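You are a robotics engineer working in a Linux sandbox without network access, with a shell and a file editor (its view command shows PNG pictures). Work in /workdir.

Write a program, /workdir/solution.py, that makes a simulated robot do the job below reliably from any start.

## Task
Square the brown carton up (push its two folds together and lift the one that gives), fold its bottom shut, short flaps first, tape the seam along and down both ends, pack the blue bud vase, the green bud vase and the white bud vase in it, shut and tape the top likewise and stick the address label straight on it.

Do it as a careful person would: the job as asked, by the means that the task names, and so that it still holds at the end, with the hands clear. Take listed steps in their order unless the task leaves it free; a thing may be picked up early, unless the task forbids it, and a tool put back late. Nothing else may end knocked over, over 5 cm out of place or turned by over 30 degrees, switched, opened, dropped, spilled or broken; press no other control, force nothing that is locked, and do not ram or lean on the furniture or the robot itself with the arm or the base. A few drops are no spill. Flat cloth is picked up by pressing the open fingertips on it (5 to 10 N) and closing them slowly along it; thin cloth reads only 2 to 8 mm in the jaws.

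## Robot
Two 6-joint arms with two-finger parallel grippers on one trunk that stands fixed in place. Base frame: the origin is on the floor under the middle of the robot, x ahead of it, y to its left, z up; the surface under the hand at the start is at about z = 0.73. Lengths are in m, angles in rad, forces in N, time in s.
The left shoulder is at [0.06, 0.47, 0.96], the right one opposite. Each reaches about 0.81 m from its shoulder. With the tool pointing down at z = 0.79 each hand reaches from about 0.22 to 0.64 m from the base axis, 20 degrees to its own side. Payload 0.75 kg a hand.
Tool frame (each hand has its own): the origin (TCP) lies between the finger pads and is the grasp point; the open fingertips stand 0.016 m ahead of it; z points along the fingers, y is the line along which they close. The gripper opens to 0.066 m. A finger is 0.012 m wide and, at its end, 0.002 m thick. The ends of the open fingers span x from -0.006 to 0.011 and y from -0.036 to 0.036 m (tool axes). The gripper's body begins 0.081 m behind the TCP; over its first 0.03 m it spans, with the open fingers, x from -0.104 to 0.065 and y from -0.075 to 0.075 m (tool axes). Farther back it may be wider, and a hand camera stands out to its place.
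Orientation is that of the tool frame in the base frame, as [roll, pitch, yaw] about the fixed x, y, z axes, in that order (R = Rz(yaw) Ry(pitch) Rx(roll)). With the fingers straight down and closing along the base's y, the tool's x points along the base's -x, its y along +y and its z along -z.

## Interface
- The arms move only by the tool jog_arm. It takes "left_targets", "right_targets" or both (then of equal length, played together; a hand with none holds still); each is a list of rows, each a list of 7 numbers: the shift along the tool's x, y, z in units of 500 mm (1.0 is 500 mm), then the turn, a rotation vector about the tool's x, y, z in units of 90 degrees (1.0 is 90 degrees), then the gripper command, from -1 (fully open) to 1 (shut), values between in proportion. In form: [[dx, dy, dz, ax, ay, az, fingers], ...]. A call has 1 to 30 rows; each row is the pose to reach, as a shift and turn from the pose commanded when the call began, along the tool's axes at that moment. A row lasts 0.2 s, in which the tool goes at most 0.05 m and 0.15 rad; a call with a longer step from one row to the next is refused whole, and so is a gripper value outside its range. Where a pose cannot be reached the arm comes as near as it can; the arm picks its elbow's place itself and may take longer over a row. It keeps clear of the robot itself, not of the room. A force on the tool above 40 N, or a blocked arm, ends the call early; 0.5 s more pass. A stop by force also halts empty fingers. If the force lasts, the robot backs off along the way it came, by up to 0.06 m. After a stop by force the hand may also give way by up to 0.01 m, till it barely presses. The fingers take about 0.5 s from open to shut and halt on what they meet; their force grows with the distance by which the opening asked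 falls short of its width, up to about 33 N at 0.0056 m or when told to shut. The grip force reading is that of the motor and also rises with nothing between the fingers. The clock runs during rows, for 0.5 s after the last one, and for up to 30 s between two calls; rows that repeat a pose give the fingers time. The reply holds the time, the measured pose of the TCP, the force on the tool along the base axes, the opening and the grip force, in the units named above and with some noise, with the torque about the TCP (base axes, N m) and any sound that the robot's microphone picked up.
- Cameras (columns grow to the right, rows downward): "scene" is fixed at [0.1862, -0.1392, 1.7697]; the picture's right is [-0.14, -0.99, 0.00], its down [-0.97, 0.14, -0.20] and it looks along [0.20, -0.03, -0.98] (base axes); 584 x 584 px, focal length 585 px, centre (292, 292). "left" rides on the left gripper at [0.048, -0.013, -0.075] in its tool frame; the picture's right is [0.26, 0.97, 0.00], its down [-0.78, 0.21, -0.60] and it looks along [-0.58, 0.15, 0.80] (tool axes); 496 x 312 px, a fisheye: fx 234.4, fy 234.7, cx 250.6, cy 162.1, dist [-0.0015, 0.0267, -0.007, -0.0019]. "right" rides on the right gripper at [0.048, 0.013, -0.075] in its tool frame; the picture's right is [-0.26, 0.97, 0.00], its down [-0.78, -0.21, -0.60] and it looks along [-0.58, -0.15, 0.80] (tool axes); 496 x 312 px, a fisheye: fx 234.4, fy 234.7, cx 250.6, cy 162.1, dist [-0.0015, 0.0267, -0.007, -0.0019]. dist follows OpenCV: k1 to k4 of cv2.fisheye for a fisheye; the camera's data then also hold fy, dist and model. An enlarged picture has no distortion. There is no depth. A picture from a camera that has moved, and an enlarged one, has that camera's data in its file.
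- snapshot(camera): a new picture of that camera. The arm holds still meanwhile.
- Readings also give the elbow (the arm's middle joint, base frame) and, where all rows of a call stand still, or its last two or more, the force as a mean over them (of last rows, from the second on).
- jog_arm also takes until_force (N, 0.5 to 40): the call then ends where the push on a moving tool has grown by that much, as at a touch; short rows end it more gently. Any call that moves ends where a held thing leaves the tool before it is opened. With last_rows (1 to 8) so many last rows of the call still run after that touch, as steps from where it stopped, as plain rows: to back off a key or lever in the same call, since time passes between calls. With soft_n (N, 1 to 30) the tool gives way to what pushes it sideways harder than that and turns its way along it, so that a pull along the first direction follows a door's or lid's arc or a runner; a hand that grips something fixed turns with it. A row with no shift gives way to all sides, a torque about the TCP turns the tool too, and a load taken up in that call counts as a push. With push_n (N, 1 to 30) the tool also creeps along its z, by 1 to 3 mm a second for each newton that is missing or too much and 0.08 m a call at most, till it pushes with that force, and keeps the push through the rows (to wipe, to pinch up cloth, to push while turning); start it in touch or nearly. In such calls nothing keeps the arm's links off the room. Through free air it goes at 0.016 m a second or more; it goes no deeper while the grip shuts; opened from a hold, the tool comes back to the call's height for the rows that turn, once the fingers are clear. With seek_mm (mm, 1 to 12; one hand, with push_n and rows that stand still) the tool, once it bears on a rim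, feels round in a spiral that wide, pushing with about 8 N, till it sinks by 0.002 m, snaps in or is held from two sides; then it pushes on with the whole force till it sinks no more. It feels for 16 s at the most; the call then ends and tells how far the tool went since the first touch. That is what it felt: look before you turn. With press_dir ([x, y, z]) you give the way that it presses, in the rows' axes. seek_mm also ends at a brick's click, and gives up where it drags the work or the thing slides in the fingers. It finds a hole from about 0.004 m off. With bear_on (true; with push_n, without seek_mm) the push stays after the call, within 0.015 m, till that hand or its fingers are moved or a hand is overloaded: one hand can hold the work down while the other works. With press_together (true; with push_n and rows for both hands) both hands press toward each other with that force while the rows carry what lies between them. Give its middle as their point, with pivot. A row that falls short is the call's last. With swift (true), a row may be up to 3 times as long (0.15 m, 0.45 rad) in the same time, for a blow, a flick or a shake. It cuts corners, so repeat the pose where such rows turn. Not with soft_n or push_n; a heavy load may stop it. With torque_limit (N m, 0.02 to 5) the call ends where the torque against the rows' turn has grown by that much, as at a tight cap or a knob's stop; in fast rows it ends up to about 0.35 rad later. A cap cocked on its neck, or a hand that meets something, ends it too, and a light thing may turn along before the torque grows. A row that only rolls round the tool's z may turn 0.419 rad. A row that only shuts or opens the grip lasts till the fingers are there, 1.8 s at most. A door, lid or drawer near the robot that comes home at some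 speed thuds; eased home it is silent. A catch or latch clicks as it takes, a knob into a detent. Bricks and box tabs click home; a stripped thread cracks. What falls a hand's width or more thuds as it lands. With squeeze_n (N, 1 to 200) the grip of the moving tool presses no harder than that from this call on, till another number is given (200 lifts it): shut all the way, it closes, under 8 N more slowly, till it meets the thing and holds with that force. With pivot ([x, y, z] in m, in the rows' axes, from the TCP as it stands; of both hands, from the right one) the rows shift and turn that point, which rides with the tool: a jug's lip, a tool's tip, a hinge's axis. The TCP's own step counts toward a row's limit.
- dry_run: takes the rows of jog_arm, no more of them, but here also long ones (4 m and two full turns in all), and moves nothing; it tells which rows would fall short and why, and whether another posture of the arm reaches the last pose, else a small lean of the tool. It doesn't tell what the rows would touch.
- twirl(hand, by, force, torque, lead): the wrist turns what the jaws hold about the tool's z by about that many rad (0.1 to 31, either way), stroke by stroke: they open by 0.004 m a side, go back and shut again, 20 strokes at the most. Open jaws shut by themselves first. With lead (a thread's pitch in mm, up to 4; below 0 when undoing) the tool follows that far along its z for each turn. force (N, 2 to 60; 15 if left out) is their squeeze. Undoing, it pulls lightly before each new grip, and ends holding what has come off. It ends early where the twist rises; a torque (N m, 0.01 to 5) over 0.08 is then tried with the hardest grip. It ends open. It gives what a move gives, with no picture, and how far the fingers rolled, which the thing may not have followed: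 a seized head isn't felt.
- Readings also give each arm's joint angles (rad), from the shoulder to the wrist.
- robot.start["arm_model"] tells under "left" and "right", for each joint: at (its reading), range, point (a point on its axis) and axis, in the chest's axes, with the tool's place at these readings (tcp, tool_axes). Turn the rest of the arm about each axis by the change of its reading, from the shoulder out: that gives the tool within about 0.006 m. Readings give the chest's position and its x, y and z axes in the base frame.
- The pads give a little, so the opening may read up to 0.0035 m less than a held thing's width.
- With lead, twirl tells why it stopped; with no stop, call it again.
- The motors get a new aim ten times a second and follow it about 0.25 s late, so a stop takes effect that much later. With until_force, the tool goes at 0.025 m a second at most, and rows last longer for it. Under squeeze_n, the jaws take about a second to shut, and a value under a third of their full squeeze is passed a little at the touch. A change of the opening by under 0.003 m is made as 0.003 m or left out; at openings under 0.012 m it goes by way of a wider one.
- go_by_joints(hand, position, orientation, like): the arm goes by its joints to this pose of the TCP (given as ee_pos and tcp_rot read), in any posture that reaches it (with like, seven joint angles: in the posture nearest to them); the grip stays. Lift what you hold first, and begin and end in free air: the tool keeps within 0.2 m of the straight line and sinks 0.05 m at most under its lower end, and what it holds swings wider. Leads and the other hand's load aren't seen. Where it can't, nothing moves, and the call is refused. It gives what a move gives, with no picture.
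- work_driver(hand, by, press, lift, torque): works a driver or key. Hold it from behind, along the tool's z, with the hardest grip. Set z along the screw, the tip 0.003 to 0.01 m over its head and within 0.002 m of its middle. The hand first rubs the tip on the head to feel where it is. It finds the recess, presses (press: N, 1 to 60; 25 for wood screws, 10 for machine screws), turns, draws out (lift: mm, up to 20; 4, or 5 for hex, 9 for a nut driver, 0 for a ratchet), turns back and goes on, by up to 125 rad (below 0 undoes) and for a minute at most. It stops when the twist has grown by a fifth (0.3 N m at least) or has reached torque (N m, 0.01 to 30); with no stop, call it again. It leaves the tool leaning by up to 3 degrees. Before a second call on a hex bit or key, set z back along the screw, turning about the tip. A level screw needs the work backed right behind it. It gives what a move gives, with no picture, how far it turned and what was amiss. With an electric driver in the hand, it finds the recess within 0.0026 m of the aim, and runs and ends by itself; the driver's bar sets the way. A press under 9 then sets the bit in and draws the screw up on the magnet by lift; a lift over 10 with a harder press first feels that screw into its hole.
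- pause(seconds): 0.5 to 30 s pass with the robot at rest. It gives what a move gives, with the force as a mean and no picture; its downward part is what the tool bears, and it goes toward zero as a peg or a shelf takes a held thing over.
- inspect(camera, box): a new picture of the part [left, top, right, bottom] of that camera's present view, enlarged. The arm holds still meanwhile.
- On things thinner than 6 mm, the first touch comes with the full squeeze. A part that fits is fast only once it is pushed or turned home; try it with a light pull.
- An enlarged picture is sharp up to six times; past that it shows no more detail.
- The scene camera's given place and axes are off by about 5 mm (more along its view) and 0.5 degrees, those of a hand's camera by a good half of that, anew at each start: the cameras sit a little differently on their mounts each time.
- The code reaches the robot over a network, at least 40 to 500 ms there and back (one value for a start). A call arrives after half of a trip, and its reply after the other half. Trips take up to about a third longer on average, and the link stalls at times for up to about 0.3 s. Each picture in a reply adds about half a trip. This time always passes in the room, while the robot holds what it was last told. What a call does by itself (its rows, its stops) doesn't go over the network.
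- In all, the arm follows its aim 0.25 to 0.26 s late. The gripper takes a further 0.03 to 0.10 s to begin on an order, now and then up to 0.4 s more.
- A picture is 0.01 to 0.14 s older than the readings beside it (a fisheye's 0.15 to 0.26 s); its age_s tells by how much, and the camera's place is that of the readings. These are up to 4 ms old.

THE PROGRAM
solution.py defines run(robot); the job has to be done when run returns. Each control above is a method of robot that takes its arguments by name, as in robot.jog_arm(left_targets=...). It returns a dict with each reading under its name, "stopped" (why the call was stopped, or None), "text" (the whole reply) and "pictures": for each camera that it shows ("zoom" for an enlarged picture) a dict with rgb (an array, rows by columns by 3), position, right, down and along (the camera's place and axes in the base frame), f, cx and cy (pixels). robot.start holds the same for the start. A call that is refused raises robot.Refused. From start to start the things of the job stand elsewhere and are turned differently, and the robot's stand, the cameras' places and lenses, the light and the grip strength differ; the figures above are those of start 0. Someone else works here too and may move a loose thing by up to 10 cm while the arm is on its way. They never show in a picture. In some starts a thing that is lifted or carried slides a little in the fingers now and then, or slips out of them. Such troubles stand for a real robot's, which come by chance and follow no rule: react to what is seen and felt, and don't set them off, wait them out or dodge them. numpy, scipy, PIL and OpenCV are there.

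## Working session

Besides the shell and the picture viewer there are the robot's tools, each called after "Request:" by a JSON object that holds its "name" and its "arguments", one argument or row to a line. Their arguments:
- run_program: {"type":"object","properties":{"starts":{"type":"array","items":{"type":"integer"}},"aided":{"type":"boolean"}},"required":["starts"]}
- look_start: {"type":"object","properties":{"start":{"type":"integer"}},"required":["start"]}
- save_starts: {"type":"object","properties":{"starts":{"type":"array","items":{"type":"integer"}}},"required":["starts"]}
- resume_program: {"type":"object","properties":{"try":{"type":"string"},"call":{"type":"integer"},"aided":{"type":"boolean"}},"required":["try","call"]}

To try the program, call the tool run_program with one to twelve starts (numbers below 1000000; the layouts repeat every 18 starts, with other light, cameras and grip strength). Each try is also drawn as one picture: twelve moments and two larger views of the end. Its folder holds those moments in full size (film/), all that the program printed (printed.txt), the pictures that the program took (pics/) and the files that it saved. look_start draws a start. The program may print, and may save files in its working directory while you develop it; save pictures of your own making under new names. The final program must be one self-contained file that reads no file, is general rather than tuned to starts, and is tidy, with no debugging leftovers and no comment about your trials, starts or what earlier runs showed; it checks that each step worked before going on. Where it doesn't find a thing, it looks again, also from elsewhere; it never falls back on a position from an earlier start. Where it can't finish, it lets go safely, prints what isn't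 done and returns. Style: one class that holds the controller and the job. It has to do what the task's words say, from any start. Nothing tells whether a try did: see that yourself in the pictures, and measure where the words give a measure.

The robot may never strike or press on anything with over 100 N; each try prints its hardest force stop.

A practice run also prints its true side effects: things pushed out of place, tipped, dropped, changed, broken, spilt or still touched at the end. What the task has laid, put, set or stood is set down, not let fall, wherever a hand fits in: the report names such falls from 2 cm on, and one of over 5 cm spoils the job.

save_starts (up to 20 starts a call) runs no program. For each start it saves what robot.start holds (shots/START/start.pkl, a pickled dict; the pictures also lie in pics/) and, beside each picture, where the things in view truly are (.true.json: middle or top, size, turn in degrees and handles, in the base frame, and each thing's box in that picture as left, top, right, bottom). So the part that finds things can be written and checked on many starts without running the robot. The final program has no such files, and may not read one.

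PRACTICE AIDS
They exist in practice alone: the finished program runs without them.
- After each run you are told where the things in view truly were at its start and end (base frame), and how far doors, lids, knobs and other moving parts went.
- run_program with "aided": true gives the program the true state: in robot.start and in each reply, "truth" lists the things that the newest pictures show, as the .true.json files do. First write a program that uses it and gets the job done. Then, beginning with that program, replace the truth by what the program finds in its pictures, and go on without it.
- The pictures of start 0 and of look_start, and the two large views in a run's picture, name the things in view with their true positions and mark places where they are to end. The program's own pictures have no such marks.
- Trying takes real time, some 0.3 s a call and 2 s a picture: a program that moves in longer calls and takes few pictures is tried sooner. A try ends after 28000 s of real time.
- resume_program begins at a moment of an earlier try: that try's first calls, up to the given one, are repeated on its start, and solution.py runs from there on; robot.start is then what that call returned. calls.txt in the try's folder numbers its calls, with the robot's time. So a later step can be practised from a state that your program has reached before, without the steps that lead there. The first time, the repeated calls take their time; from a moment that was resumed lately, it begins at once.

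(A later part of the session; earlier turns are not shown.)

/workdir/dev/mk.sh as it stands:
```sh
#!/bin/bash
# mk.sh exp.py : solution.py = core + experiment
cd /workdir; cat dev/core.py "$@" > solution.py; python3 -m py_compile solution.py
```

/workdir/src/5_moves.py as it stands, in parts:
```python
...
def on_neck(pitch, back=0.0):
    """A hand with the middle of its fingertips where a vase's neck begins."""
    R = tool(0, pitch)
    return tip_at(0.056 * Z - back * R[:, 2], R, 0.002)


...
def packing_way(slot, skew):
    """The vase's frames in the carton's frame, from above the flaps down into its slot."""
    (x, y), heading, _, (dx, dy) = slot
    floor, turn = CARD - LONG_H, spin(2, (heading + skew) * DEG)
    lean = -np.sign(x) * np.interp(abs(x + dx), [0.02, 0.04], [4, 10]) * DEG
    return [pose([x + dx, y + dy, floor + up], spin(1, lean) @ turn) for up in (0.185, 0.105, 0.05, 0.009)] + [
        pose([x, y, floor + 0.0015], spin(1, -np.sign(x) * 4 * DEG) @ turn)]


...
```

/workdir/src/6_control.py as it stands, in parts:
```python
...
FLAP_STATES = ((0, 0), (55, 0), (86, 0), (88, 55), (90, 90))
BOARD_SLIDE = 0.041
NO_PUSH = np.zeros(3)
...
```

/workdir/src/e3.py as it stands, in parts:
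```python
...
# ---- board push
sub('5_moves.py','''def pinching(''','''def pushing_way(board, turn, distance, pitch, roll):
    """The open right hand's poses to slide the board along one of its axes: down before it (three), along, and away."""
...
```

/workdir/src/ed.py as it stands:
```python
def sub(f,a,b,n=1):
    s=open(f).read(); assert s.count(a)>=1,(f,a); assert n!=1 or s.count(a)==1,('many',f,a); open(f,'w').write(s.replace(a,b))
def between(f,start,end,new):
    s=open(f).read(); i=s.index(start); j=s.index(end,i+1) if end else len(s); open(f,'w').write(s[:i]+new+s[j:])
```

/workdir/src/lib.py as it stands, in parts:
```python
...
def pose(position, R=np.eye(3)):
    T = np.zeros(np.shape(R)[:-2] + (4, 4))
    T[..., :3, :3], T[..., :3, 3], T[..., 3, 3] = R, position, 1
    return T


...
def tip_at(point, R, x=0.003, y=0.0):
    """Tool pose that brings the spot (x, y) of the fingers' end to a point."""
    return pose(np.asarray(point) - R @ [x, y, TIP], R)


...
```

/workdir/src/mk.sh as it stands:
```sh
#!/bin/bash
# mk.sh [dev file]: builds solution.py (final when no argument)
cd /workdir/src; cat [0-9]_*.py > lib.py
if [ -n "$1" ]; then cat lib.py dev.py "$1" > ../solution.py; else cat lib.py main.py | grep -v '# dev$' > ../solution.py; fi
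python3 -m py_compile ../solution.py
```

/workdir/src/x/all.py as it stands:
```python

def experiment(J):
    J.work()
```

```bash
cd /workdir/src; python3 - <<'EOF'
from ed import *
sub('5_moves.py','''tip_at(0.056 * Z - back * R[:, 2], R, 0.002)''','''tip_at(0.058 * Z - back * R[:, 2], R, 0.001)''')
sub('5_moves.py','''pose([x, y, floor + 0.0015], spin''','''pose([x, y, floor], spin''')
EOF
sed -n 1,395p 8_stages.py
```

```text
    # ------------------------------------------------------------ squaring the carton

    def survey(self):
        """Calibrates and finds all the things."""
        self.measure_flat(6)
        self.find_vases(COLOURS)
        self.find_label()
        self.park('left')
        self.find_gun()
        self.blocks.pop('unknown', None)
        self.board_home = self.board[:2]
        self.edge = min(np.vstack(flat_shape(self.tube[:3]) + board_shape(self.board))[:, 0].min(), 0.295)

    def make_room(self):
        """Where the vases crowd the carton, slides their board a little to the left; never out of its place."""
        def left_to_go():
            return BOARD_SLIDE - norm(self.board[:2] - self.board_home)

        flat = skewed(self.tube, FLAT_SKEW)[:3]
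        margin = plan_squaring(flat, self.obstacles(['carton']))[1]
        if left_to_go() < 0.01 or margin > 0.018:
            return
        vases = [block for colour in COLOURS for block in self.blocks[colour]]
        push, gained = plan_push(flat, self.board, left_to_go(), self.obstacles(('carton', 'board', *COLOURS)), vases)
        self.note('room', margin, push, gained)  # dev
        allowance = 0.01
        for _ in range(2 if gained > margin + 0.002 else 0):
            way = pushing_way(self.board, push[0], left_to_go() - allowance, *push[1:])
            heading = self.board[2]
            self.reach('right', way, WIDE)
            self.settle(0.015, right=way[1])
            self.settle(0.01, right=way[2])
            self.glide(0.005, right=way[3])
            self.glide(0.01, right=way[4:])
            self.park('right')
            self.find_vases(COLOURS)
            self.park('left')
            self.board[2] = heading + wrap(2 * (self.board[2] - heading)) / 2
            self.note('slid', self.board[:2] - self.board_home, (self.board[2] - heading) / DEG)  # dev
            if left_to_go() < 0.005 or abs(self.board[2] - heading) > 15 * DEG:
                return
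            allowance = max(allowance - left_to_go(), -0.005)

    def drag_flat(self):
        """Slides the flat carton to where both hands have room to square it."""
        for tries in range(6):
            flat, blocks = skewed(self.tube, FLAT_SKEW)[:3], self.obstacles(['carton'])
            site, margin = plan_squaring(flat, blocks)
            self.note('margin', min(squaring_margins(flat, flat, blocks)), margin)  # dev
            if min(squaring_margins(flat, flat, blocks)) > min(margin - 0.003 - 0.0015 * tries, 0.015):
                return
            top = 2 * HALF_W * np.sin(self.tube[3])
            self.reach('right', [dragging(flat, top + 0.065), dragging(flat, 0), dragging(site, 0)], WIDE)
            self.settle(0.015, right=dragging(flat, top + 0.03))
            if self.lies_still():
                self.settle(0.01, right=dragging(flat, top + 0.015))
                self.glide(0.004, right=[dragging(flat, 0.0095), (dragging(flat, 0.0095), -6 * Z)])
                self.glide(0.009, right=dragging_way(flat, site))
                self.glide(0.01, right=[dragging(site, 0.0095), dragging(site, top + 0.06)])
                self.note_tube(skewed(site, self.tube[3]))
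            self.measure_tube()
            self.note('dragged', flat * [1000, 1000, 1 / DEG], site * [1000, 1000, 1 / DEG], (self.tube[:3] - site) * [1000, 1000, 1 / DEG])  # dev
        raise Trouble('the flat carton could not be brought within reach')

    def open_carton(self):
        """Pushes the two folds together, lifts the right one and bends the carton past square, as it springs back."""
        G, skew, blocks = floor_frame(self.tube), min(self.tube[3] / DEG, 86), self.obstacles(['carton'])
        roll = max((-90, 90), key=lambda each: leeway('left', backstop_way(G, each), 0, blocks))
        left, right = G, G

        def hands(stop, lift):
            return dict(left=left @ backstop(roll, *stop), right=right @ lifter(*lift))

        def arc(*span):
            angles = np.maximum(np.linspace(*span), skew)
            return dict(left=carry(left, [holding(roll, a) for a in angles]),
                        right=carry(right, [(raising(a), raising_push(a)) for a in angles]))

        def tips():
            return tip_of(self.at('left'), 0.002), tip_of(self.at('right'), 0.002, -WIDE / 2)

        self.reach('left', backstop_way(G, roll), 0)
        self.reach('right', [G @ T for T in [lifter(0.242, 0.1)] + OPENING_POSES], WIDE)
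        self.settle(0.015, **hands((-0.112, 0.04), (0.242, 0.04)))
        if not self.lies_still():
            raise Trouble('the flat carton has been moved')
        self.settle(0.015, **hands((-0.112, 0.015), (0.242, 0.015)))
        self.glide(0.005, **hands((-0.112, -0.004), (0.242, -0.001)))
        left, right = (level(*G[:2, 3], tip[2], self.tube[2]) for tip in tips())
        u, _, height = tip_of(raising(skew), 0.002, -WIDE / 2)
        self.settle(0.01, **hands((-0.115, 0.03), (u + 0.027, height + 0.02)))
        self.settle(0.005, **hands((-0.113, 0.015), (u + 0.022, height + 0.01)))
        self.settle(0.004, **hands((-0.109, 0.0035), (u + 0.012, height + 0.001)))
        self.glide(0.004, **hands((-0.1015, 0.002), (u, height)))
        self.note('touch', apply(inverse(left), tips()[0]), apply(inverse(right), tips()[1]))  # dev
        self.lifted = True
        self.glide(0.004, **arc(2, 2, 1))
        self.glide(0.006, **arc(4, 36, 9))
        self.note('36', apply(inverse(left), tips()[0]), apply(inverse(right), tips()[1]), norm(np.subtract(*tips())))  # dev
        if skew < 30 and abs(norm(np.subtract(*tips())) - 0.315) > 0.009:
            self.glide(0.006, **arc(32, 2, 6))
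            self.glide(0.01, **hands((-0.112, 0.004), (0.242, 0.01)))
            raise Trouble('the fold did not give')
        self.glide(0.01, **arc(42, 90, 11))
        self.note_tube(skewed(self.tube, np.pi / 2))
        self.glide(right=carry(right, [(T, raising_push(90)) for T in (raising(90, 87), bending(90))]))
        away = (-0.113, 0.035, 46), (-0.13, 0.11, 50), (-0.26, 0.17)
        self.glide(0.02, left=[left @ backstop(roll, *spot) for spot in away])
        self.glide(0.01, right=carry(right, [(bending(a), raising_push(a)) for a in range(95, 136, 5)]))
        self.wait(25)
        easing = [(right @ bending(a), -Z * (a - 85) / 6) for a in range(130, 89, -5)]
        self.glide(0.01, right=easing + [right @ bending(90, 0.05)])

    def pinch_flap(self, side):
        self.fingers(side, 0)
        self.note('pinch', self.opening[side])  # dev
        if not 0.0012 < self.opening[side] < 0.01:
            self.fingers(side, WIDE)
            raise Trouble('the flap is not in the fingers')

    def stand_carton(self):
        """Takes the lying carton by the upper flap on the robot's side and stands it on its other end."""
        def merit(hold):
            way = standing_way(self.tube, standing(self.site, self.upright), *hold)
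            return (min(leeway('right', filled(way), 0, self.obstacles(['carton'])), 0.025) - 0.0002 * abs(hold[1])
                    + min(leeway('right', way[:4], WIDE, self.blocks['robot']), 0.036) - 0.0004 * hold[2])

        hold = max(itertools.product((-90, 90), (0, 10, -10, 18, -18), (30, 38)), key=merit)
        self.note('hold', hold)  # dev
        way = standing_way(self.tube, standing(self.site, self.upright), *hold)
        self.reach('right', way, WIDE)
        if not self.lies_still():
            raise Trouble('the lying carton has been moved')
        self.settle(right=way[1])
        self.glide(0.012, right=way[2:4])
        self.pinch_flap('right')
        self.glide(0.02, right=way[4:7])
        self.fingers('right', 0.033)
        self.note_box(self.site, 0, 0)
        self.glide(right=way[7])

    # ------------------------------------------------------------ shutting the flaps

    def bring(self, waypoints, opening=0):
        """Brings both hands to the start of their ways in the carton's frame, coming from above. Gives that frame."""
        frame = standing(self.box, self.upright)
        for side, way in waypoints.items():
            self.reach(side, [above(side, frame @ split(way[0])[0], 0.06)] + carry(frame, way), opening)
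        self.settle(0.02, **{side: above(side, frame @ split(way[0])[0], 0.03) for side, way in waypoints.items()})
        frame = self.follow_box()
        self.settle(0.01, **{side: carry(frame, [split(way[0])[0]]) for side, way in waypoints.items()})
        return frame

    def both(self, frame, step, waypoint, *spans):
        """Glides both hands through a waypoint function's values for each of the arguments in spans."""
        self.glide(step, **{side: carry(frame, [waypoint(side, *np.atleast_1d(each)) for each in spans])
                            for side in SIDES})

    def lift_off(self, *sides, height=0.07):
        self.glide(**{side: shifted(self.goal(side), height * Z) for side in sides or SIDES})

    def spread_flaps(self):
        """Bends the long flaps outward, since the short ones cannot pass them where they lean in."""
        leans = {'left': self.box[4 + BACK] / DEG, 'right': self.box[4 + FRONT] / DEG}
        frame = self.bring({side: [spreading(side, leans[side] + 18), spreading(side, -28)] for side in SIDES},
                           STRADDLE)
        self.glide(0.006, **{side: carry(frame, [spreading(side, leans[side])]) for side in SIDES})
        self.both(frame, 0.006, spreading, -14, -28)
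        self.rep('spread')  # dev
        self.wait(6)
        self.both(frame, 0.008, spreading, -14, 9)
        self.lift_off()
        self.note_box(self.box, 0, -7)

    def tuck(self, frame, flap):
        """Bends a short flap far down with one finger; the other, outside the wall, keeps the carton from sliding."""
        self.glide(grips={'right': TUCKING}, right=carry(frame, [tucking(flap, 0.07, -0.055)]))
        self.settle(0.01, right=carry(frame, [tucking(flap, 0.067, -0.035)]))
        self.glide(0.006, right=carry(frame, [tucking(flap, 0.066, 0, 3), tucking(flap, 0.066, 0.008, 5)]))
        self.glide(0.005, {'right': 0.04}, right=carry(frame, [tucking(flap, 0.066, 0.033, 7, 0.04)]))
        self.rep('tuck')  # dev
        self.wait(20)
        self.glide(0.006, {'right': 0.06}, right=carry(frame, [tucking(flap, 0.054, 0.012, 2, 0.06)]))
        self.glide(0.015, right=carry(frame, [tucking(flap, 0.054, -0.055, 0, 0.06)]))

    def fold_short_flaps(self):
        """Folds both short flaps in together, then bends each far down, so that it springs back only to level."""
        frame = self.bring({side: WORK_POSES[side][side == 'left'] for side in SIDES})
        self.both(frame, 0.008, folding_short, *np.linspace(0, 103, 12))
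        self.rep('short')  # dev
        self.wait(4)
        self.glide(0.01, right=carry(frame, [folding_short('right', a)[0] for a in (85, 70, 55, 40)]))
        self.tuck(frame, FAR)
        self.glide(0.01, left=carry(frame, [folding_short('left', a)[0] for a in (85, 70, 55, 40)]))
        self.glide(left=shifted(self.goal('left'), frame[:3, :3] @ [0.1, -0.03, 0.05]))
        self.tuck(self.follow_box([70, self.box[4 + FRONT] / DEG, 86, self.box[4 + BACK] / DEG]), NEAR)
        self.lift_off('right')
        self.note_box(self.box, 88, -5)

    def fold_long_flaps(self):
        """Folds both long flaps in together and leaves the left hand holding them down."""
        start = min(self.box[4 + FRONT], self.box[4 + BACK], 0) / DEG
        frame = self.bring({side: [folding_long(side, start, 0.015), folding_long(side, 90)] for side in SIDES})
        self.both(frame, 0.008, folding_long, *np.linspace(start, 90, 11))
        self.rep('long')  # dev
        self.wait(6)
        self.glide(left=carry(frame, [holding_down(0, 0, 8), holding_down(0, -10, 8)]))
        self.glide(0.004, {'left': TWO_TIPS}, left=carry(frame, [holding_down(TWO_TIPS, -10, 8)]))
        self.glide(left=carry(frame, [holding_down(TWO_TIPS, 0, 10)]))
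        self.rep('two')  # dev
        self.glide(left=carry(frame, [holding_down(TWO_TIPS, 0, 18)]),
                   right=carry(frame, [folding_long('right', 90)[0]]))
        self.glide(right=shifted(self.goal('right'), frame[:3, :3] @ [0, 0.05, 0.07]))
        self.rep('held')  # dev
        self.note_box(self.box, 90, 90)

    # ------------------------------------------------------------ taping

    def hold_gun(self, grasp):
        self.hold('right', 'gun', 0.4, [-0.11, 0.04, 0], GUN_POINTS, grasp)

    @property
    def grasp(self):
        return self.load['right'].grasp

    def gun_way(self, place, grasp):
        """Postures from above the lying gun down to its handle. The hand may come askew, for its wrist's sake."""
        ways = []
        for skew in np.array([0, 4, -4, 8, -8]) * DEG:
            T = level(*place[:2], GUN_Z, place[2]) @ grasp
            T[:3, :3] = spin(2, skew) @ T[:3, :3]
            qs = easiest('right', [raised(T, height) for height in (0.12, 0.08, 0.04, 0)])
            ways += [] if qs is None else [(min(ease(qs), 0.1) - 0.2 * abs(skew), qs)]
        if not ways:
            raise Trouble('the tape gun is out of reach')
        return max(ways, key=lambda way: way[0])[1]

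    def take_gun(self):
        for _ in range(3):
            self.find_gun()
            qs = self.gun_way(self.gun, GUN_GRASP)
            self.travel('right', qs[0], GUN_OPENING)
            self.note('gun q', qs[0], qs[-1], ease(qs))  # dev
            self.settle(0.02, right=forward('right', qs[2]))
            view = self.true(self.snapshot('right'))
            _, share, hits = refine(view, 'red', gun_shape, self.gun, [0.005, 0.005, 0.03], (0.008, 0.004))
            self.note('gun near', share, hits)  # dev
            if share > 0.5 and hits > 8:
                break
            self.glide(right=forward('right', qs[0]))
        else:
            raise Trouble('the tape gun does not keep still')
        self.settle(0.01, right=forward('right', qs[3]))
        self.fingers('right', 0)
        self.note('handle', self.opening['right'], self.robot.last['right_grasp_force'])  # dev
        self.hold_gun(GUN_GRASP)
        self.gun_home, self.fallen = self.gun if self.gun_home is None else self.gun_home, self.gun
        self.glide(0.012, right=forward('right', qs[0]))
        self.measure_grasp([0.01])

    def put_gun(self):
        """Lays the gun back. Where it has tipped in the fingers, its nose lands first and the table tips it back."""
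        qs = self.gun_way(self.gun_home, pose(self.grasp[:3, 3], GUN_GRASP[:3, :3]))
        high, near, _, down = forward('right', qs)
        self.travel('right', qs[0])
        self.settle(0.02, right=near)
        self.glide(0.005, right=[down, (down, -3 * Z)])
        self.rep('laid')  # dev
        self.glide(right=raised(down, max(self.at('right')[2, 3] - down[2, 3] - 0.003, 0)))
        self.let_go('right', GUN_OPENING)
        self.gun, self.gun_home, self.blocks['gun'] = self.gun_home, None, gun_blocks(self.gun_home)
        self.glide(right=high)

    def measure_grasp(self, slides=(0.002, 0.01)):
        """Finds with the hand's camera how the gun sits in the fingers, where it turns more readily than it slides."""
        view, hand, within = self.true(self.snapshot('right')), self.at('right'), inverse(self.grasp)
        fits = [refine(view, 'red', lambda p: placed(hand @ twist(p) @ within, GUN_RED), np.zeros(6),
                       [slide, 0.002, slide, 0.04, 0.2, 0.12], (0.02, 0.012, 0.006, 0.003)) for slide in slides]
        slip, share, _ = max(fits, key=lambda fit: fit[1] + 0.08 * (fit is fits[0]))
        self.note('slip', slip[:3] * 1000, slip[3:] / DEG, [round(fit[1], 2) for fit in fits])  # dev
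        if share < 0.5 or not 0.017 < self.opening['right'] < 0.028:
            raise Trouble('the tape gun is not in the fingers as it should be')
        self.hold_gun(self.grasp @ inverse(twist(slip)))

    def run_gun(self, step, *spots):
        """Leads the roller through spots: x, height and the handle's angle, then the push along the seam and down."""
        frame, self.heard = standing(self.box, self.upright), []
        waypoints = [(gun_at(*spot[:3]) @ self.grasp, np.array([spot[3], 0, -spot[4]]) if spot[3:] else NO_PUSH)
                     for spot in spots]
        self.glide(step, right=carry(frame, waypoints))
        self.note('gun', np.array(spots[-1]), (inverse(frame) @ self.at('right') @ inverse(self.grasp))[:3, 3] - LONG_H * Z, self.heard)  # dev
        return ' '.join(self.heard)

    def dab(self, end, degrees, heights):
        """Dabs the roller on an end wall, harder at each of the heights, till the roll is heard to unwind.

        It does so briskly, as the gun would yield in the fingers to a slow push. Gives what was heard."""
        for k, height in enumerate(heights):
            clear = (end * (ROLLER_OUT + 0.024), height, degrees)
            self.run_gun(0.012, clear)
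            pressed = (end * (ROLLER_OUT - min(0.004 + 0.003 * k, 0.014)), height, degrees, -end * 4.5, 0)
            heard = self.run_gun(0.045, pressed, pressed, clear)
            self.measure_grasp()
            if 'rip' in heard:
                return heard
        return ''

    def start_tape(self):
        """Sticks the tape's end on the far wall and takes the roller up over the edge.

        Where the end has caught too low and the tape snaps on its way up, it is torn off and started higher."""
        clear, frame = -ROLLER_OUT - 0.024, standing(self.box, self.upright)
        lean = next((degrees for degrees in range(124, 108, -2) if far_elbow(frame, degrees, self.grasp) > 0.95), 108)
        self.note('lean', lean, far_elbow(frame, lean, self.grasp))  # dev
        self.glide(left=(self.goal('left'), -23 * Z))
        for higher in (0, 0.003, 0.008):
            self.run_gun(0.02, (clear, 0, min(lean, 115)))
            if not self.dab(-1, min(lean, 120), np.add(LEG_STARTS, higher)):
                raise Trouble('the tape did not stick to the wall')
            if 'snap' not in self.dab(-1, lean, LEG_TOPS):
                break
            self.run_gun(0.012, (clear - 0.02, 0.075, 105))
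        self.glide(left=(self.goal('left'), -18 * Z))
        self.run_gun(0.008, (clear + 0.008, ROLLER_UP + 0.013, 110), (-0.09, ROLLER_UP + 0.011, 88),
                     (-0.09, ROLLER_UP + 0.003, 85))

    def roll_tape(self, height, stretch):
        """Rolls lightly along the top and presses at each place. Gives the roller's height there, as it was felt."""
        for x, degrees in stretch:
            for force in (6, 8, 10):
                back = (force - 6) / np.tan(degrees * DEG)
                heard = self.run_gun(0.008, (x, height, degrees, 2, 3), (x, height, degrees, -back, force))
                roller = inverse(standing(self.box, self.upright)) @ self.at('right') @ inverse(self.grasp)
                height = np.clip(roller[2, 3] - LONG_H + 0.0005, ROLLER_UP - 0.009, ROLLER_UP + 0.009)
                heard += self.run_gun(0.008, (x, height, degrees, 2, 3))
                if 'snap' in heard:
                    raise Trouble('the tape has torn')
                if 'rip' in heard:
                    break
        return height

    def end_tape(self):
        """Sticks the tape down the near wall and tears it off."""
        self.dab(1, 23, LEG_TOPS)
        self.dab(1, 25, [LEG_MIDDLE])
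        self.dab(1, 28, LEG_ENDS)
        self.run_gun(0.012, (0.19, 0.0365, 45))

    def tape_shows(self, view, spots):
        """For spots in a row on the carton's middle line, whether it is redder there than on either side."""
        view, frame = self.true(view)[0], standing(self.box, self.upright)
        strips = spots[:, None] + np.linspace(-0.004, 0.004, 5)[:, None] * unit(spots[1] - spots[0])

        def redness(y, half):
            patches = strips[:, :, None] + np.linspace(y - half, y + half, 9)[:, None] * Y
            colours = colours_at(view, apply(frame, patches.reshape(-1, 3)))
            return np.log(np.median(colours.reshape(len(spots), -1, 3), axis=1)) @ [1, -1, 0]

        self.note('redder', np.round(100 * (redness(0, 0.016) - np.maximum(redness(-0.042, 0.008), redness(0.042, 0.008)))))  # dev
        return redness(0, 0.016) - np.maximum(redness(-0.042, 0.008), redness(0.042, 0.008)) > 0.035

    def seam_is_taped(self):
        self.park()
        view = self.zoom(standing(self.box, self.upright)[:3, 3], 0.16)
        return self.tape_shows(view, grid(np.linspace(-0.09, 0.09, 19), [0], [LONG_H])).all()

    def end_is_taped(self, side):
        """Looks with a hand at the end wall on its side."""
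        frame = standing(self.box, self.upright)
        leg = grid([-SIGN[side] * (HALF_L + CARD)], [0], LONG_H - np.array([0.011, 0.02, 0.029]))
        views = self.tour(side, apply(frame, leg[1]), 0.2, 3, (55, 70, 85, 100), -SIGN[side] * frame[:3, 0])
        views = self.legs(views, frame, side)  # dev
        taped = any(self.tape_shows(view, leg).all() for view in views)
        self.park(side)
        return taped

    def tape_is_on(self):
        return self.seam_is_taped() and all(map(self.end_is_taped, SIDES))

    def tape_seam(self):
        """Runs the gun up the far wall, along the seam and down the near wall, while the left hand holds the carton."""
        frame = self.follow_box()
        self.reach('right', [frame @ T @ self.grasp for T in TAPE_WAY])
        self.measure_grasp()
        self.start_tape()
        height = self.roll_tape(ROLLER_UP - 0.001, [(-0.09, 85), (-0.05, 85), (-0.01, 85)])
        self.measure_grasp()
        self.glide(left=carry(frame, [holding_down(TWO_TIPS, 0, 0, 0.025)]))
        self.glide(0.02, {'left': 0.016}, left=carry(frame, [holding_aside(-0.053, 0.025)]))
        self.glide(0.008, left=carry(frame, [holding_aside(-0.053), holding_aside(-0.053, 0, 12)]))
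        self.rep('aside')  # dev
        height = self.roll_tape(height, [(0.023, 82), (0.057, 69), (0.09, 57)])
        self.run_gun(0.008, *[(0.097, height, 55, *push) for push in ((2, 3), (0, 6), (0, 6), (2, 3))])
        self.measure_grasp()
        self.run_gun(0.006, (0.097, height, 55, 2, 3), (0.1, height + 0.008, 50),
```

```bash
cd /workdir/src; sed -i 's/^BOARD_SLIDE = 0.041/BOARD_SLIDE = 0.04/' 6_control.py; ./mk.sh x/all.py; OMP_NUM_THREADS=1 OPENBLAS_NUM_THREADS=1 timeout 560 python3 mock.py 0:18 2>&1 | tail -20 | cut -c1-160; ./mk.sh; cd ..; grep -c "# dev" solution.py; awk 'length>120' solution.py | wc -l; wc -l solution.py; python3 -c "import solution"; tail -5 solution.py
```

```text
4 | limit -0.002 shut_and_tape/tape_seam | body 0.027 square/open_carton
5 | body 0.026 shut_and_tape/place_box/clamp/bring
6 | body 0.022 pack/place_box/clamp/bring
8 | body 0.026 shut_and_tape/take_gun
9 | vase -0.002 square/open_carton | gun -0.004 square/open_carton
11 | body 0.021 square/open_carton
12 | body 0.003 shut_and_tape/take_gun
14 | vase -0.002 square/open_carton | wrist 0.072 square/open_carton
15 | body 0.023 g_flat/measure_tube/measure_flat/tour/travel
n 18 failed 0 time 15 {'wall': [0.133, 0.153, 0.201], 'arms': [-0.029, -0.024, -0.018], 'limit': [-0.002, 0.083, 0.139], 'wrist': [0.072, 0.154, 0.218], 'elbow'
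0
0
2451 solution.py
        print('The carton is packed, taped and labelled.')


def run(robot):
    Packer(robot).work()
```

Request:
{"name": "run_program", "arguments": {
  "starts": [4051,4052,4053,4054,4056,4057]
}}

```text
start 4051: the program ran to its end; ended at 1604 s after 1094 calls; force stops 0; side effects: none; picture: runs/143_start4051/film.png
truly, at the start (base frame, m): bud vase middle [0.342, 0.189, 0.777], turned 94.0 degrees; brown carton inside top [0.432, -0.186, 0.798], turned -123.0 degrees; bud vase middle [0.357, 0.094, 0.777], turned 94.0 degrees; bud vase middle [0.431, 0.152, 0.777], turned 94.0 degrees; address label middle [0.561, 0.0, 0.805], turned -103.0 degrees; brown carton front bottom flap middle [0.4, -0.164, 0.732], turned to 0.0 degrees (shut 90.0, open 0.0); brown carton left bottom flap middle [0.422, -0.137, 0.738], turned to 0.0 degrees (shut 90.0, open 0.0); brown carton back bottom flap middle [0.328, -0.272, 0.74], turned to 0.0 degrees (shut 90.0, open 0.0); brown carton left wall middle [0.487, -0.18, 0.738], turned to 2.0 degrees (shut 90.0, open 0.0); brown carton back wall middle [0.396, -0.317, 0.74], turned to 178.0 degrees (shut 90.0, open 0.0); brown carton left top flap middle [0.552, -0.222, 0.738], turned to 0.0 degrees (shut 90.0, open 0.0); brown carton front top flap middle [0.535, -0.254, 0.732], turned to 0.0 degrees (shut 90.0, open 0.0); brown carton back top flap middle [0.464, -0.362, 0.74], turned to 0.0 degrees (shut 90.0, open 0.0); vase board middle [0.388, 0.144, 0.736], turned -86.0 degrees; label feeder middle [0.592, -0.007, 0.767], turned -103.0 degrees; red tape gun middle [0.514, -0.521, 0.759], turned -17.0 degrees
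truly, at the end (base frame, m): brown carton middle [0.442, -0.111, 0.78], turned -41.0 degrees; address label middle [0.423, -0.14, 0.83], turned -130.0 degrees; brown carton back top flap middle [0.378, -0.189, 0.828], turned to 89.8 degrees (shut 90.0, open 0.0); brown carton left top flap middle [0.347, -0.117, 0.824], turned to 90.0 degrees (shut 90.0, open 0.0); brown carton back wall middle [0.356, -0.214, 0.78], turned to 91.2 degrees (shut 90.0, open 0.0); brown carton left wall middle [0.322, -0.096, 0.78], turned to 88.8 degrees (shut 90.0, open 0.0); brown carton front top flap middle [0.42, -0.136, 0.828], turned to 90.4 degrees (shut 90.0, open 0.0); brown carton right top flap middle [0.451, -0.208, 0.824], turned to 90.0 degrees (shut 90.0, open 0.0); vase board middle [0.386, 0.185, 0.736], turned -87.0 degrees; brown carton right wall middle [0.476, -0.229, 0.78], turned to 88.8 degrees (shut 90.0, open 0.0)
truly, parts that move: brown carton front bottom flap turns from 90 (shut) to 0 (open) degrees: 0 at the start, -22.6 to 90.4 on the way, 90 at the end; brown carton left bottom flap turns from 90 (shut) to 0 (open) degrees: 0 at the start, 0 to 140.6 on the way, 89.7 at the end; brown carton back bottom flap turns from 90 (shut) to 0 (open) degrees: 0 at the start, -30 to 90.4 on the way, 90 at the end; brown carton left wall turns from 90 (shut) to 0 (open) degrees: 2 at the start, 2 to 135 on the way, 88.8 at the end; brown carton back wall turns from 90 (shut) to 0 (open) degrees: 178 at the start, 45 to 178 on the way, 91.2 at the end; brown carton left top flap turns from 90 (shut) to 0 (open) degrees: 0 at the start, -0.1 to 140.2 on the way, 90 at the end; brown carton front top flap turns from 90 (shut) to 0 (open) degrees: 0 at the start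, -24 to 90.4 on the way, 90.4 at the end; brown carton back top flap turns from 90 (shut) to 0 (open) degrees: 0 at the start, -24.8 to 90.4 on the way, 89.8 at the end
The carton is packed, taped and labelled.

start 4052: the program ran to its end; ended at 1476 s after 977 calls; force stops 0; side effects: none; picture: runs/143_start4052/film.png
truly, at the start (base frame, m): brown carton middle [0.481, -0.206, 0.732], turned -89.0 degrees; bud vase middle [0.383, 0.098, 0.777], turned 88.0 degrees; brown carton inside top [0.439, -0.207, 0.798], turned -89.0 degrees; bud vase middle [0.388, 0.002, 0.777], turned 88.0 degrees; bud vase middle [0.467, 0.053, 0.777], turned 88.0 degrees; address label middle [0.594, 0.073, 0.805], turned -88.0 degrees; vase board middle [0.424, 0.049, 0.736], turned -92.0 degrees; brown carton back bottom flap middle [0.402, -0.338, 0.74], turned to 0.0 degrees (shut 90.0, open 0.0); brown carton back wall middle [0.484, -0.336, 0.74], turned to 178.0 degrees (shut 90.0, open 0.0); brown carton front bottom flap middle [0.4, -0.208, 0.732], turned to 0.0 degrees (shut 90.0, open 0.0); brown carton left bottom flap middle [0.403, -0.173, 0.738], turned to 0.0 degrees (shut 90.0, open 0.0); brown carton left wall middle [0.48, -0.171, 0.738], turned to 2.0 degrees (shut 90.0, open 0.0); brown carton back top flap middle [0.565, -0.334, 0.74], turned to 0.0 degrees (shut 90.0, open 0.0); brown carton front top flap middle [0.562, -0.204, 0.732], turned to 0.0 degrees (shut 90.0, open 0.0); brown carton left top flap middle [0.558, -0.169, 0.738], turned to 0.0 degrees (shut 90.0, open 0.0); red tape gun middle [0.51, -0.51, 0.759], turned 12.0 degrees
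truly, at the end (base frame, m): brown carton middle [0.365, -0.23, 0.844], turned -33.0 degrees; bud vase middle [0.385, 0.133, 0.777], turned 87.0 degrees; brown carton inside top [0.402, -0.174, 0.886], turned -33.0 degrees; bud vase middle [0.388, 0.037, 0.777], turned 87.0 degrees; bud vase middle [0.469, 0.085, 0.777], turned 87.0 degrees; address label middle [0.594, 0.073, 0.805], turned -88.0 degrees; brown carton left bottom flap middle [0.345, -0.138, 0.888], turned to 90.5 degrees (shut 90.0, open 0.0); brown carton front bottom flap middle [0.383, -0.202, 0.892], turned to 90.3 degrees (shut 90.0, open 0.0); brown carton left wall middle [0.318, -0.119, 0.844], turned to 88.2 degrees (shut 90.0, open 0.0); brown carton back bottom flap middle [0.423, -0.148, 0.892], turned to 90.4 degrees (shut 90.0, open 0.0); brown carton left top flap middle [0.318, -0.119, 0.767], turned to -0.0 degrees (shut 90.0, open 0.0); brown carton front top flap middle [0.365, -0.23, 0.763], turned to 0.6 degrees (shut 90.0, open 0.0); brown carton right bottom flap middle [0.461, -0.212, 0.888], turned to 91.0 degrees (shut 90.0, open 0.0); brown carton back wall middle [0.441, -0.12, 0.844], turned to 91.8 degrees (shut 90.0, open 0.0); brown carton right wall middle [0.489, -0.231, 0.844], turned to 88.2 degrees (shut 90.0, open 0.0); brown carton back top flap middle [0.441, -0.12, 0.763], turned to 0.6 degrees (shut 90.0, open 0.0)
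truly, parts that move: brown carton back bottom flap turns from 90 (shut) to 0 (open) degrees: 0 at the start, -26.5 to 90.5 on the way, 90.4 at the end; brown carton back wall turns from 90 (shut) to 0 (open) degrees: 178 at the start, 45 to 178 on the way, 91.8 at the end; brown carton front bottom flap turns from 90 (shut) to 0 (open) degrees: 0 at the start, -18.7 to 90.4 on the way, 90.3 at the end; brown carton left bottom flap turns from 90 (shut) to 0 (open) degrees: 0 at the start, 0 to 141.2 on the way, 90.5 at the end; brown carton left wall turns from 90 (shut) to 0 (open) degrees: 2 at the start, 2 to 135.1 on the way, 88.2 at the end; brown carton back top flap turns from 90 (shut) to 0 (open) degrees: 0 at the start, 0 to 1.3 on the way, 0.6 at the end; brown carton front top flap turns from 90 (shut) to 0 (open) degrees: 0 at the start, 0 to 2.9 on the way, 0.6 at the end; brown carton left top flap turns from 90 (shut) to 0 (open) degrees: 0 at the start, 0 to 0 on the way, -0 at the end
Trouble with shutting and taping the bottom: the tape does not cover the seam and both ends.
Trouble with shutting and taping the bottom: the tape does not cover the seam and both ends.
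Trouble with shutting and taping the bottom: the tape does not cover the seam and both ends.
Trouble with shutting and taping the bottom: the tape does not cover the seam and both ends.
Not done: shutting and taping the bottom, turning the carton over, spreading the top flaps, packing the blue vase, packing the green vase, packing the white vase, folding the short top flaps, shutting and taping the top, sticking the label on, laying the tape gun back.

start 4053: the program ran to its end; ended at 1634 s after 1030 calls; force stops 0; side effects: none; picture: runs/143_start4053/film.png
truly, at the start (base frame, m): bud vase middle [0.38, 0.05, 0.777], turned 71.0 degrees; brown carton inside top [0.447, -0.243, 0.798], turned -109.0 degrees; bud vase middle [0.356, -0.044, 0.777], turned 71.0 degrees; bud vase middle [0.447, -0.019, 0.777], turned 71.0 degrees; address label middle [0.59, 0.018, 0.805], turned -110.0 degrees; vase board middle [0.405, -0.01, 0.736], turned -109.0 degrees; brown carton left bottom flap middle [0.425, -0.199, 0.738], turned to 0.0 degrees (shut 90.0, open 0.0); brown carton front bottom flap middle [0.41, -0.231, 0.732], turned to 0.0 degrees (shut 90.0, open 0.0); brown carton back bottom flap middle [0.368, -0.354, 0.74], turned to 0.0 degrees (shut 90.0, open 0.0); brown carton left wall middle [0.498, -0.224, 0.738], turned to 2.0 degrees (shut 90.0, open 0.0); brown carton back wall middle [0.445, -0.38, 0.74], turned to 178.0 degrees (shut 90.0, open 0.0); brown carton left top flap middle [0.572, -0.249, 0.738], turned to 0.0 degrees (shut 90.0, open 0.0); brown carton front top flap middle [0.564, -0.283, 0.732], turned to 0.0 degrees (shut 90.0, open 0.0); brown carton back top flap middle [0.522, -0.406, 0.74], turned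 to 0.0 degrees (shut 90.0, open 0.0); label feeder middle [0.62, 0.007, 0.767], turned -110.0 degrees
truly, at the end (base frame, m): brown carton middle [0.435, -0.143, 0.78], turned -38.0 degrees; address label middle [0.419, -0.171, 0.83], turned -127.0 degrees; brown carton left top flap middle [0.341, -0.154, 0.824], turned to 90.0 degrees (shut 90.0, open 0.0); brown carton back top flap middle [0.375, -0.224, 0.828], turned to 89.8 degrees (shut 90.0, open 0.0); brown carton left wall middle [0.314, -0.134, 0.78], turned to 88.8 degrees (shut 90.0, open 0.0); brown carton back wall middle [0.354, -0.25, 0.78], turned to 91.2 degrees (shut 90.0, open 0.0); brown carton front top flap middle [0.414, -0.169, 0.828], turned to 90.4 degrees (shut 90.0, open 0.0); brown carton right top flap middle [0.448, -0.239, 0.824], turned to 90.2 degrees (shut 90.0, open 0.0); brown carton right wall middle [0.475, -0.259, 0.78], turned to 88.8 degrees (shut 90.0, open 0.0); vase board middle [0.419, 0.029, 0.736], turned -111.0 degrees
truly, parts that move: brown carton left bottom flap turns from 90 (shut) to 0 (open) degrees: 0 at the start, 0 to 140.6 on the way, 89.6 at the end; brown carton front bottom flap turns from 90 (shut) to 0 (open) degrees: 0 at the start, -18.6 to 90.5 on the way, 90 at the end; brown carton back bottom flap turns from 90 (shut) to 0 (open) degrees: 0 at the start, -31.8 to 90.5 on the way, 90 at the end; brown carton left wall turns from 90 (shut) to 0 (open) degrees: 2 at the start, 2 to 135.1 on the way, 88.8 at the end; brown carton back wall turns from 90 (shut) to 0 (open) degrees: 178 at the start, 45 to 178 on the way, 91.2 at the end; brown carton left top flap turns from 90 (shut) to 0 (open) degrees: 0 at the start, 0 to 139.6 on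 the way, 90 at the end; brown carton front top flap turns from 90 (shut) to 0 (open) degrees: 0 at the start, -27.6 to 90.4 on the way, 90.4 at the end; brown carton back top flap turns from 90 (shut) to 0 (open) degrees: 0 at the start, -23.8 to 90.4 on the way, 89.8 at the end
The carton is packed, taped and labelled.

start 4054: the program ran to its end; ended at 1127 s after 676 calls; force stops 0; side effects: none; picture: runs/143_start4054/film.png
truly, at the start (base frame, m): bud vase middle [0.444, 0.028, 0.777], turned 8.0 degrees; brown carton inside top [0.432, -0.264, 0.798], turned -113.0 degrees; bud vase middle [0.35, 0.006, 0.777], turned 8.0 degrees; bud vase middle [0.414, -0.064, 0.777], turned 8.0 degrees; address label middle [0.581, -0.046, 0.805], turned -61.0 degrees; vase board middle [0.403, -0.022, 0.736], turned -172.0 degrees; brown carton back bottom flap middle [0.346, -0.369, 0.74], turned to 0.0 degrees (shut 90.0, open 0.0); label feeder middle [0.609, -0.03, 0.767], turned -61.0 degrees; brown carton back wall middle [0.421, -0.4, 0.74], turned to 178.0 degrees (shut 90.0, open 0.0); brown carton left bottom flap middle [0.414, -0.218, 0.738], turned to 0.0 degrees (shut 90.0, open 0.0); brown carton front bottom flap middle [0.396, -0.249, 0.732], turned to 0.0 degrees (shut 90.0, open 0.0); brown carton left wall middle [0.485, -0.248, 0.738], turned to 2.0 degrees (shut 90.0, open 0.0); brown carton back top flap middle [0.496, -0.432, 0.74], turned to 0.0 degrees (shut 90.0, open 0.0); brown carton front top flap middle [0.546, -0.312, 0.732], turned to 0.0 degrees (shut 90.0, open 0.0); brown carton left top flap middle [0.556, -0.278, 0.738], turned to 0.0 degrees (shut 90.0, open 0.0); red tape gun middle [0.475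, -0.626, 0.759], turned 4.0 degrees
truly, at the end (base frame, m): brown carton middle [0.357, -0.273, 0.844], turned -33.0 degrees; bud vase middle [0.44, 0.066, 0.777], turned 7.0 degrees; brown carton inside top [0.393, -0.217, 0.886], turned -33.0 degrees; bud vase middle [0.345, 0.045, 0.777], turned 7.0 degrees; bud vase middle [0.408, -0.025, 0.777], turned 7.0 degrees; address label middle [0.581, -0.046, 0.805], turned -61.0 degrees; brown carton left bottom flap middle [0.336, -0.181, 0.888], turned to 90.0 degrees (shut 90.0, open 0.0); brown carton left wall middle [0.308, -0.162, 0.844], turned to 88.8 degrees (shut 90.0, open 0.0); brown carton front bottom flap middle [0.375, -0.245, 0.892], turned to 90.4 degrees (shut 90.0, open 0.0); brown carton back bottom flap middle [0.413, -0.19, 0.892], turned to 90.4 degrees (shut 90.0, open 0.0); brown carton left top flap middle [0.308, -0.162, 0.767], turned to -0.0 degrees (shut 90.0, open 0.0); brown carton right bottom flap middle [0.452, -0.254, 0.888], turned to 90.1 degrees (shut 90.0, open 0.0); brown carton front top flap middle [0.357, -0.273, 0.763], turned to 0.7 degrees (shut 90.0, open 0.0); brown carton back wall middle [0.431, -0.162, 0.844], turned to 91.2 degrees (shut 90.0, open 0.0); brown carton right wall middle [0.48, -0.272, 0.844], turned to 88.8 degrees (shut 90.0, open 0.0); brown carton back top flap middle [0.431, -0.162, 0.763], turned to 0.1 degrees (shut 90.0, open 0.0)
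truly, parts that move: brown carton back bottom flap turns from 90 (shut) to 0 (open) degrees: 0 at the start, -28.3 to 90.4 on the way, 90.4 at the end; brown carton back wall turns from 90 (shut) to 0 (open) degrees: 178 at the start, 45 to 178 on the way, 91.2 at the end; brown carton left bottom flap turns from 90 (shut) to 0 (open) degrees: 0 at the start, 0 to 138.9 on the way, 90 at the end; brown carton front bottom flap turns from 90 (shut) to 0 (open) degrees: 0 at the start, -23.2 to 90.4 on the way, 90.4 at the end; brown carton left wall turns from 90 (shut) to 0 (open) degrees: 2 at the start, 2 to 135.1 on the way, 88.8 at the end; brown carton back top flap turns from 90 (shut) to 0 (open) degrees: 0 at the start, -1.2 to 1.9 on the way, 0.1 at the end; brown carton front top flap turns from 90 (shut) to 0 (open) degrees: 0 at the start, 0 to 4.1 on the way, 0.7 at the end; brown carton left top flap turns from 90 (shut) to 0 (open) degrees: 0 at the start, 0 to 0 on the way, -0 at the end
Trouble with shutting and taping the bottom: the right hand has lost its hold.
Trouble with shutting and taping the bottom: the tape gun was not found.
Trouble with shutting and taping the bottom: the tape gun was not found.
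Trouble with shutting and taping the bottom: the tape gun was not found.
Not done: shutting and taping the bottom, turning the carton over, spreading the top flaps, packing the blue vase, packing the green vase, packing the white vase, folding the short top flaps, shutting and taping the top, sticking the label on, laying the tape gun back.

start 4056: the program ran to its end; ended at 1455 s after 1016 calls; force stops 0; side effects: none; picture: runs/143_start4056/film.png
truly, at the start (base frame, m): bud vase middle [0.432, 0.085, 0.777], turned -28.0 degrees; brown carton inside top [0.452, -0.187, 0.798], turned -99.0 degrees; bud vase middle [0.343, 0.124, 0.777], turned -28.0 degrees; bud vase middle [0.353, 0.03, 0.777], turned -28.0 degrees; address label middle [0.537, 0.098, 0.805], turned -88.0 degrees; brown carton front bottom flap middle [0.413, -0.181, 0.732], turned to 0.0 degrees (shut 90.0, open 0.0); brown carton left bottom flap middle [0.423, -0.147, 0.738], turned to 0.0 degrees (shut 90.0, open 0.0); brown carton back bottom flap middle [0.392, -0.309, 0.74], turned to 0.0 degrees (shut 90.0, open 0.0); brown carton left wall middle [0.499, -0.159, 0.738], turned to 2.0 degrees (shut 90.0, open 0.0); brown carton back wall middle [0.473, -0.322, 0.74], turned to 178.0 degrees (shut 90.0, open 0.0); vase board middle [0.369, 0.07, 0.736], turned 152.0 degrees; brown carton left top flap middle [0.576, -0.172, 0.738], turned to 0.0 degrees (shut 90.0, open 0.0); brown carton front top flap middle [0.574, -0.207, 0.732], turned to 0.0 degrees (shut 90.0, open 0.0); brown carton back top flap middle [0.553, -0.335, 0.74], turned to 0.0 degrees (shut 90.0, open 0.0); label feeder middle [0.569, 0.099, 0.767], turned -88.0 degrees; red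 tape gun middle [0.423, -0.515, 0.759], turned -11.0 degrees
truly, at the end (base frame, m): brown carton middle [0.438, -0.122, 0.78], turned -42.0 degrees; address label middle [0.417, -0.15, 0.83], turned -131.0 degrees; brown carton back top flap middle [0.371, -0.197, 0.828], turned to 89.7 degrees (shut 90.0, open 0.0); brown carton left top flap middle [0.342, -0.126, 0.824], turned to 90.1 degrees (shut 90.0, open 0.0); brown carton back wall middle [0.349, -0.222, 0.78], turned to 90.0 degrees (shut 90.0, open 0.0); brown carton left wall middle [0.317, -0.104, 0.78], turned to 90.0 degrees (shut 90.0, open 0.0); brown carton front top flap middle [0.416, -0.147, 0.828], turned to 90.4 degrees (shut 90.0, open 0.0); brown carton right top flap middle [0.445, -0.218, 0.824], turned to 90.1 degrees (shut 90.0, open 0.0); vase board middle [0.369, 0.07, 0.736], turned 152.0 degrees; brown carton right wall middle [0.469, -0.24, 0.78], turned to 90.0 degrees (shut 90.0, open 0.0)
truly, parts that move: brown carton front bottom flap turns from 90 (shut) to 0 (open) degrees: 0 at the start, -25.2 to 90.4 on the way, 90 at the end; brown carton left bottom flap turns from 90 (shut) to 0 (open) degrees: 0 at the start, 0 to 136.6 on the way, 89.6 at the end; brown carton back bottom flap turns from 90 (shut) to 0 (open) degrees: 0 at the start, -29.5 to 90.4 on the way, 90 at the end; brown carton left wall turns from 90 (shut) to 0 (open) degrees: 2 at the start, 2 to 135 on the way, 90 at the end; brown carton back wall turns from 90 (shut) to 0 (open) degrees: 178 at the start, 45 to 178 on the way, 90 at the end; brown carton left top flap turns from 90 (shut) to 0 (open) degrees: 0 at the start, 0 to 138.9 on the way, 90.1 at the end; brown carton front top flap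 turns from 90 (shut) to 0 (open) degrees: 0 at the start, -23.7 to 90.4 on the way, 90.4 at the end; brown carton back top flap turns from 90 (shut) to 0 (open) degrees: 0 at the start, -23.9 to 90.4 on the way, 89.7 at the end
The carton is packed, taped and labelled.

start 4057: the program ran to its end; ended at 1646 s after 1050 calls; force stops 0; side effects: none; picture: runs/143_start4057/film.png
truly, at the start (base frame, m): brown carton middle [0.394, -0.246, 0.732], turned -107.0 degrees; bud vase middle [0.431, -0.011, 0.777], turned -81.0 degrees; brown carton inside top [0.354, -0.233, 0.798], turned -107.0 degrees; bud vase middle [0.408, 0.083, 0.777], turned -81.0 degrees; bud vase middle [0.339, 0.018, 0.777], turned -81.0 degrees; address label middle [0.542, -0.048, 0.805], turned -86.0 degrees; vase board middle [0.381, 0.03, 0.736], turned 99.0 degrees; brown carton left wall middle [0.405, -0.212, 0.738], turned to 2.0 degrees (shut 90.0, open 0.0); brown carton back wall middle [0.355, -0.37, 0.74], turned to 178.0 degrees (shut 90.0, open 0.0); brown carton left top flap middle [0.479, -0.236, 0.738], turned to 0.0 degrees (shut 90.0, open 0.0); brown carton front top flap middle [0.472, -0.27, 0.732], turned to 0.0 degrees (shut 90.0, open 0.0); brown carton back top flap middle [0.433, -0.394, 0.74], turned to 0.0 degrees (shut 90.0, open 0.0); brown carton left bottom flap middle [0.331, -0.189, 0.738], turned to 0.0 degrees (shut 90.0, open 0.0); brown carton front bottom flap middle [0.317, -0.221, 0.732], turned to 0.0 degrees (shut 90.0, open 0.0); brown carton back bottom flap middle [0.278, -0.345, 0.74], turned to 0.0 degrees (shut 90.0, open 0.0); label feeder middle [0.574, -0.046, 0.767], turned -86.0 degrees
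truly, at the end (base frame, m): brown carton middle [0.427, -0.152, 0.78], turned -38.0 degrees; address label middle [0.412, -0.181, 0.83], turned -126.0 degrees; brown carton left top flap middle [0.333, -0.162, 0.824], turned to 90.1 degrees (shut 90.0, open 0.0); brown carton back top flap middle [0.366, -0.232, 0.828], turned to 89.7 degrees (shut 90.0, open 0.0); brown carton back wall middle [0.346, -0.258, 0.78], turned to 90.7 degrees (shut 90.0, open 0.0); brown carton left wall middle [0.307, -0.142, 0.78], turned to 89.3 degrees (shut 90.0, open 0.0); brown carton front top flap middle [0.407, -0.178, 0.828], turned to 90.4 degrees (shut 90.0, open 0.0); brown carton right top flap middle [0.44, -0.248, 0.824], turned to 90.3 degrees (shut 90.0, open 0.0); brown carton right wall middle [0.467, -0.268, 0.78], turned to 89.3 degrees (shut 90.0, open 0.0); vase board middle [0.381, 0.03, 0.736], turned 99.0 degrees
truly, parts that move: brown carton left wall turns from 90 (shut) to 0 (open) degrees: 2 at the start, 2 to 135.1 on the way, 89.3 at the end; brown carton back wall turns from 90 (shut) to 0 (open) degrees: 178 at the start, 45 to 178 on the way, 90.7 at the end; brown carton left top flap turns from 90 (shut) to 0 (open) degrees: 0 at the start, 0 to 138.9 on the way, 90.1 at the end; brown carton front top flap turns from 90 (shut) to 0 (open) degrees: 0 at the start, -26.7 to 90.4 on the way, 90.4 at the end; brown carton back top flap turns from 90 (shut) to 0 (open) degrees: 0 at the start, -20.4 to 90.4 on the way, 89.7 at the end; brown carton left bottom flap turns from 90 (shut) to 0 (open) degrees: 0 at the start, 0 to 139.1 on the way, 89.7 at the end; brown carton front bottom flap turns from 90 (shut) to 0 (open) degrees: 0 at the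 start, -22 to 90.5 on the way, 90 at the end; brown carton back bottom flap turns from 90 (shut) to 0 (open) degrees: 0 at the start, -30.1 to 90.5 on the way, 90 at the end
Trouble with packing the white vase: the white vase has been moved.
The carton is packed, taped and labelled.
```

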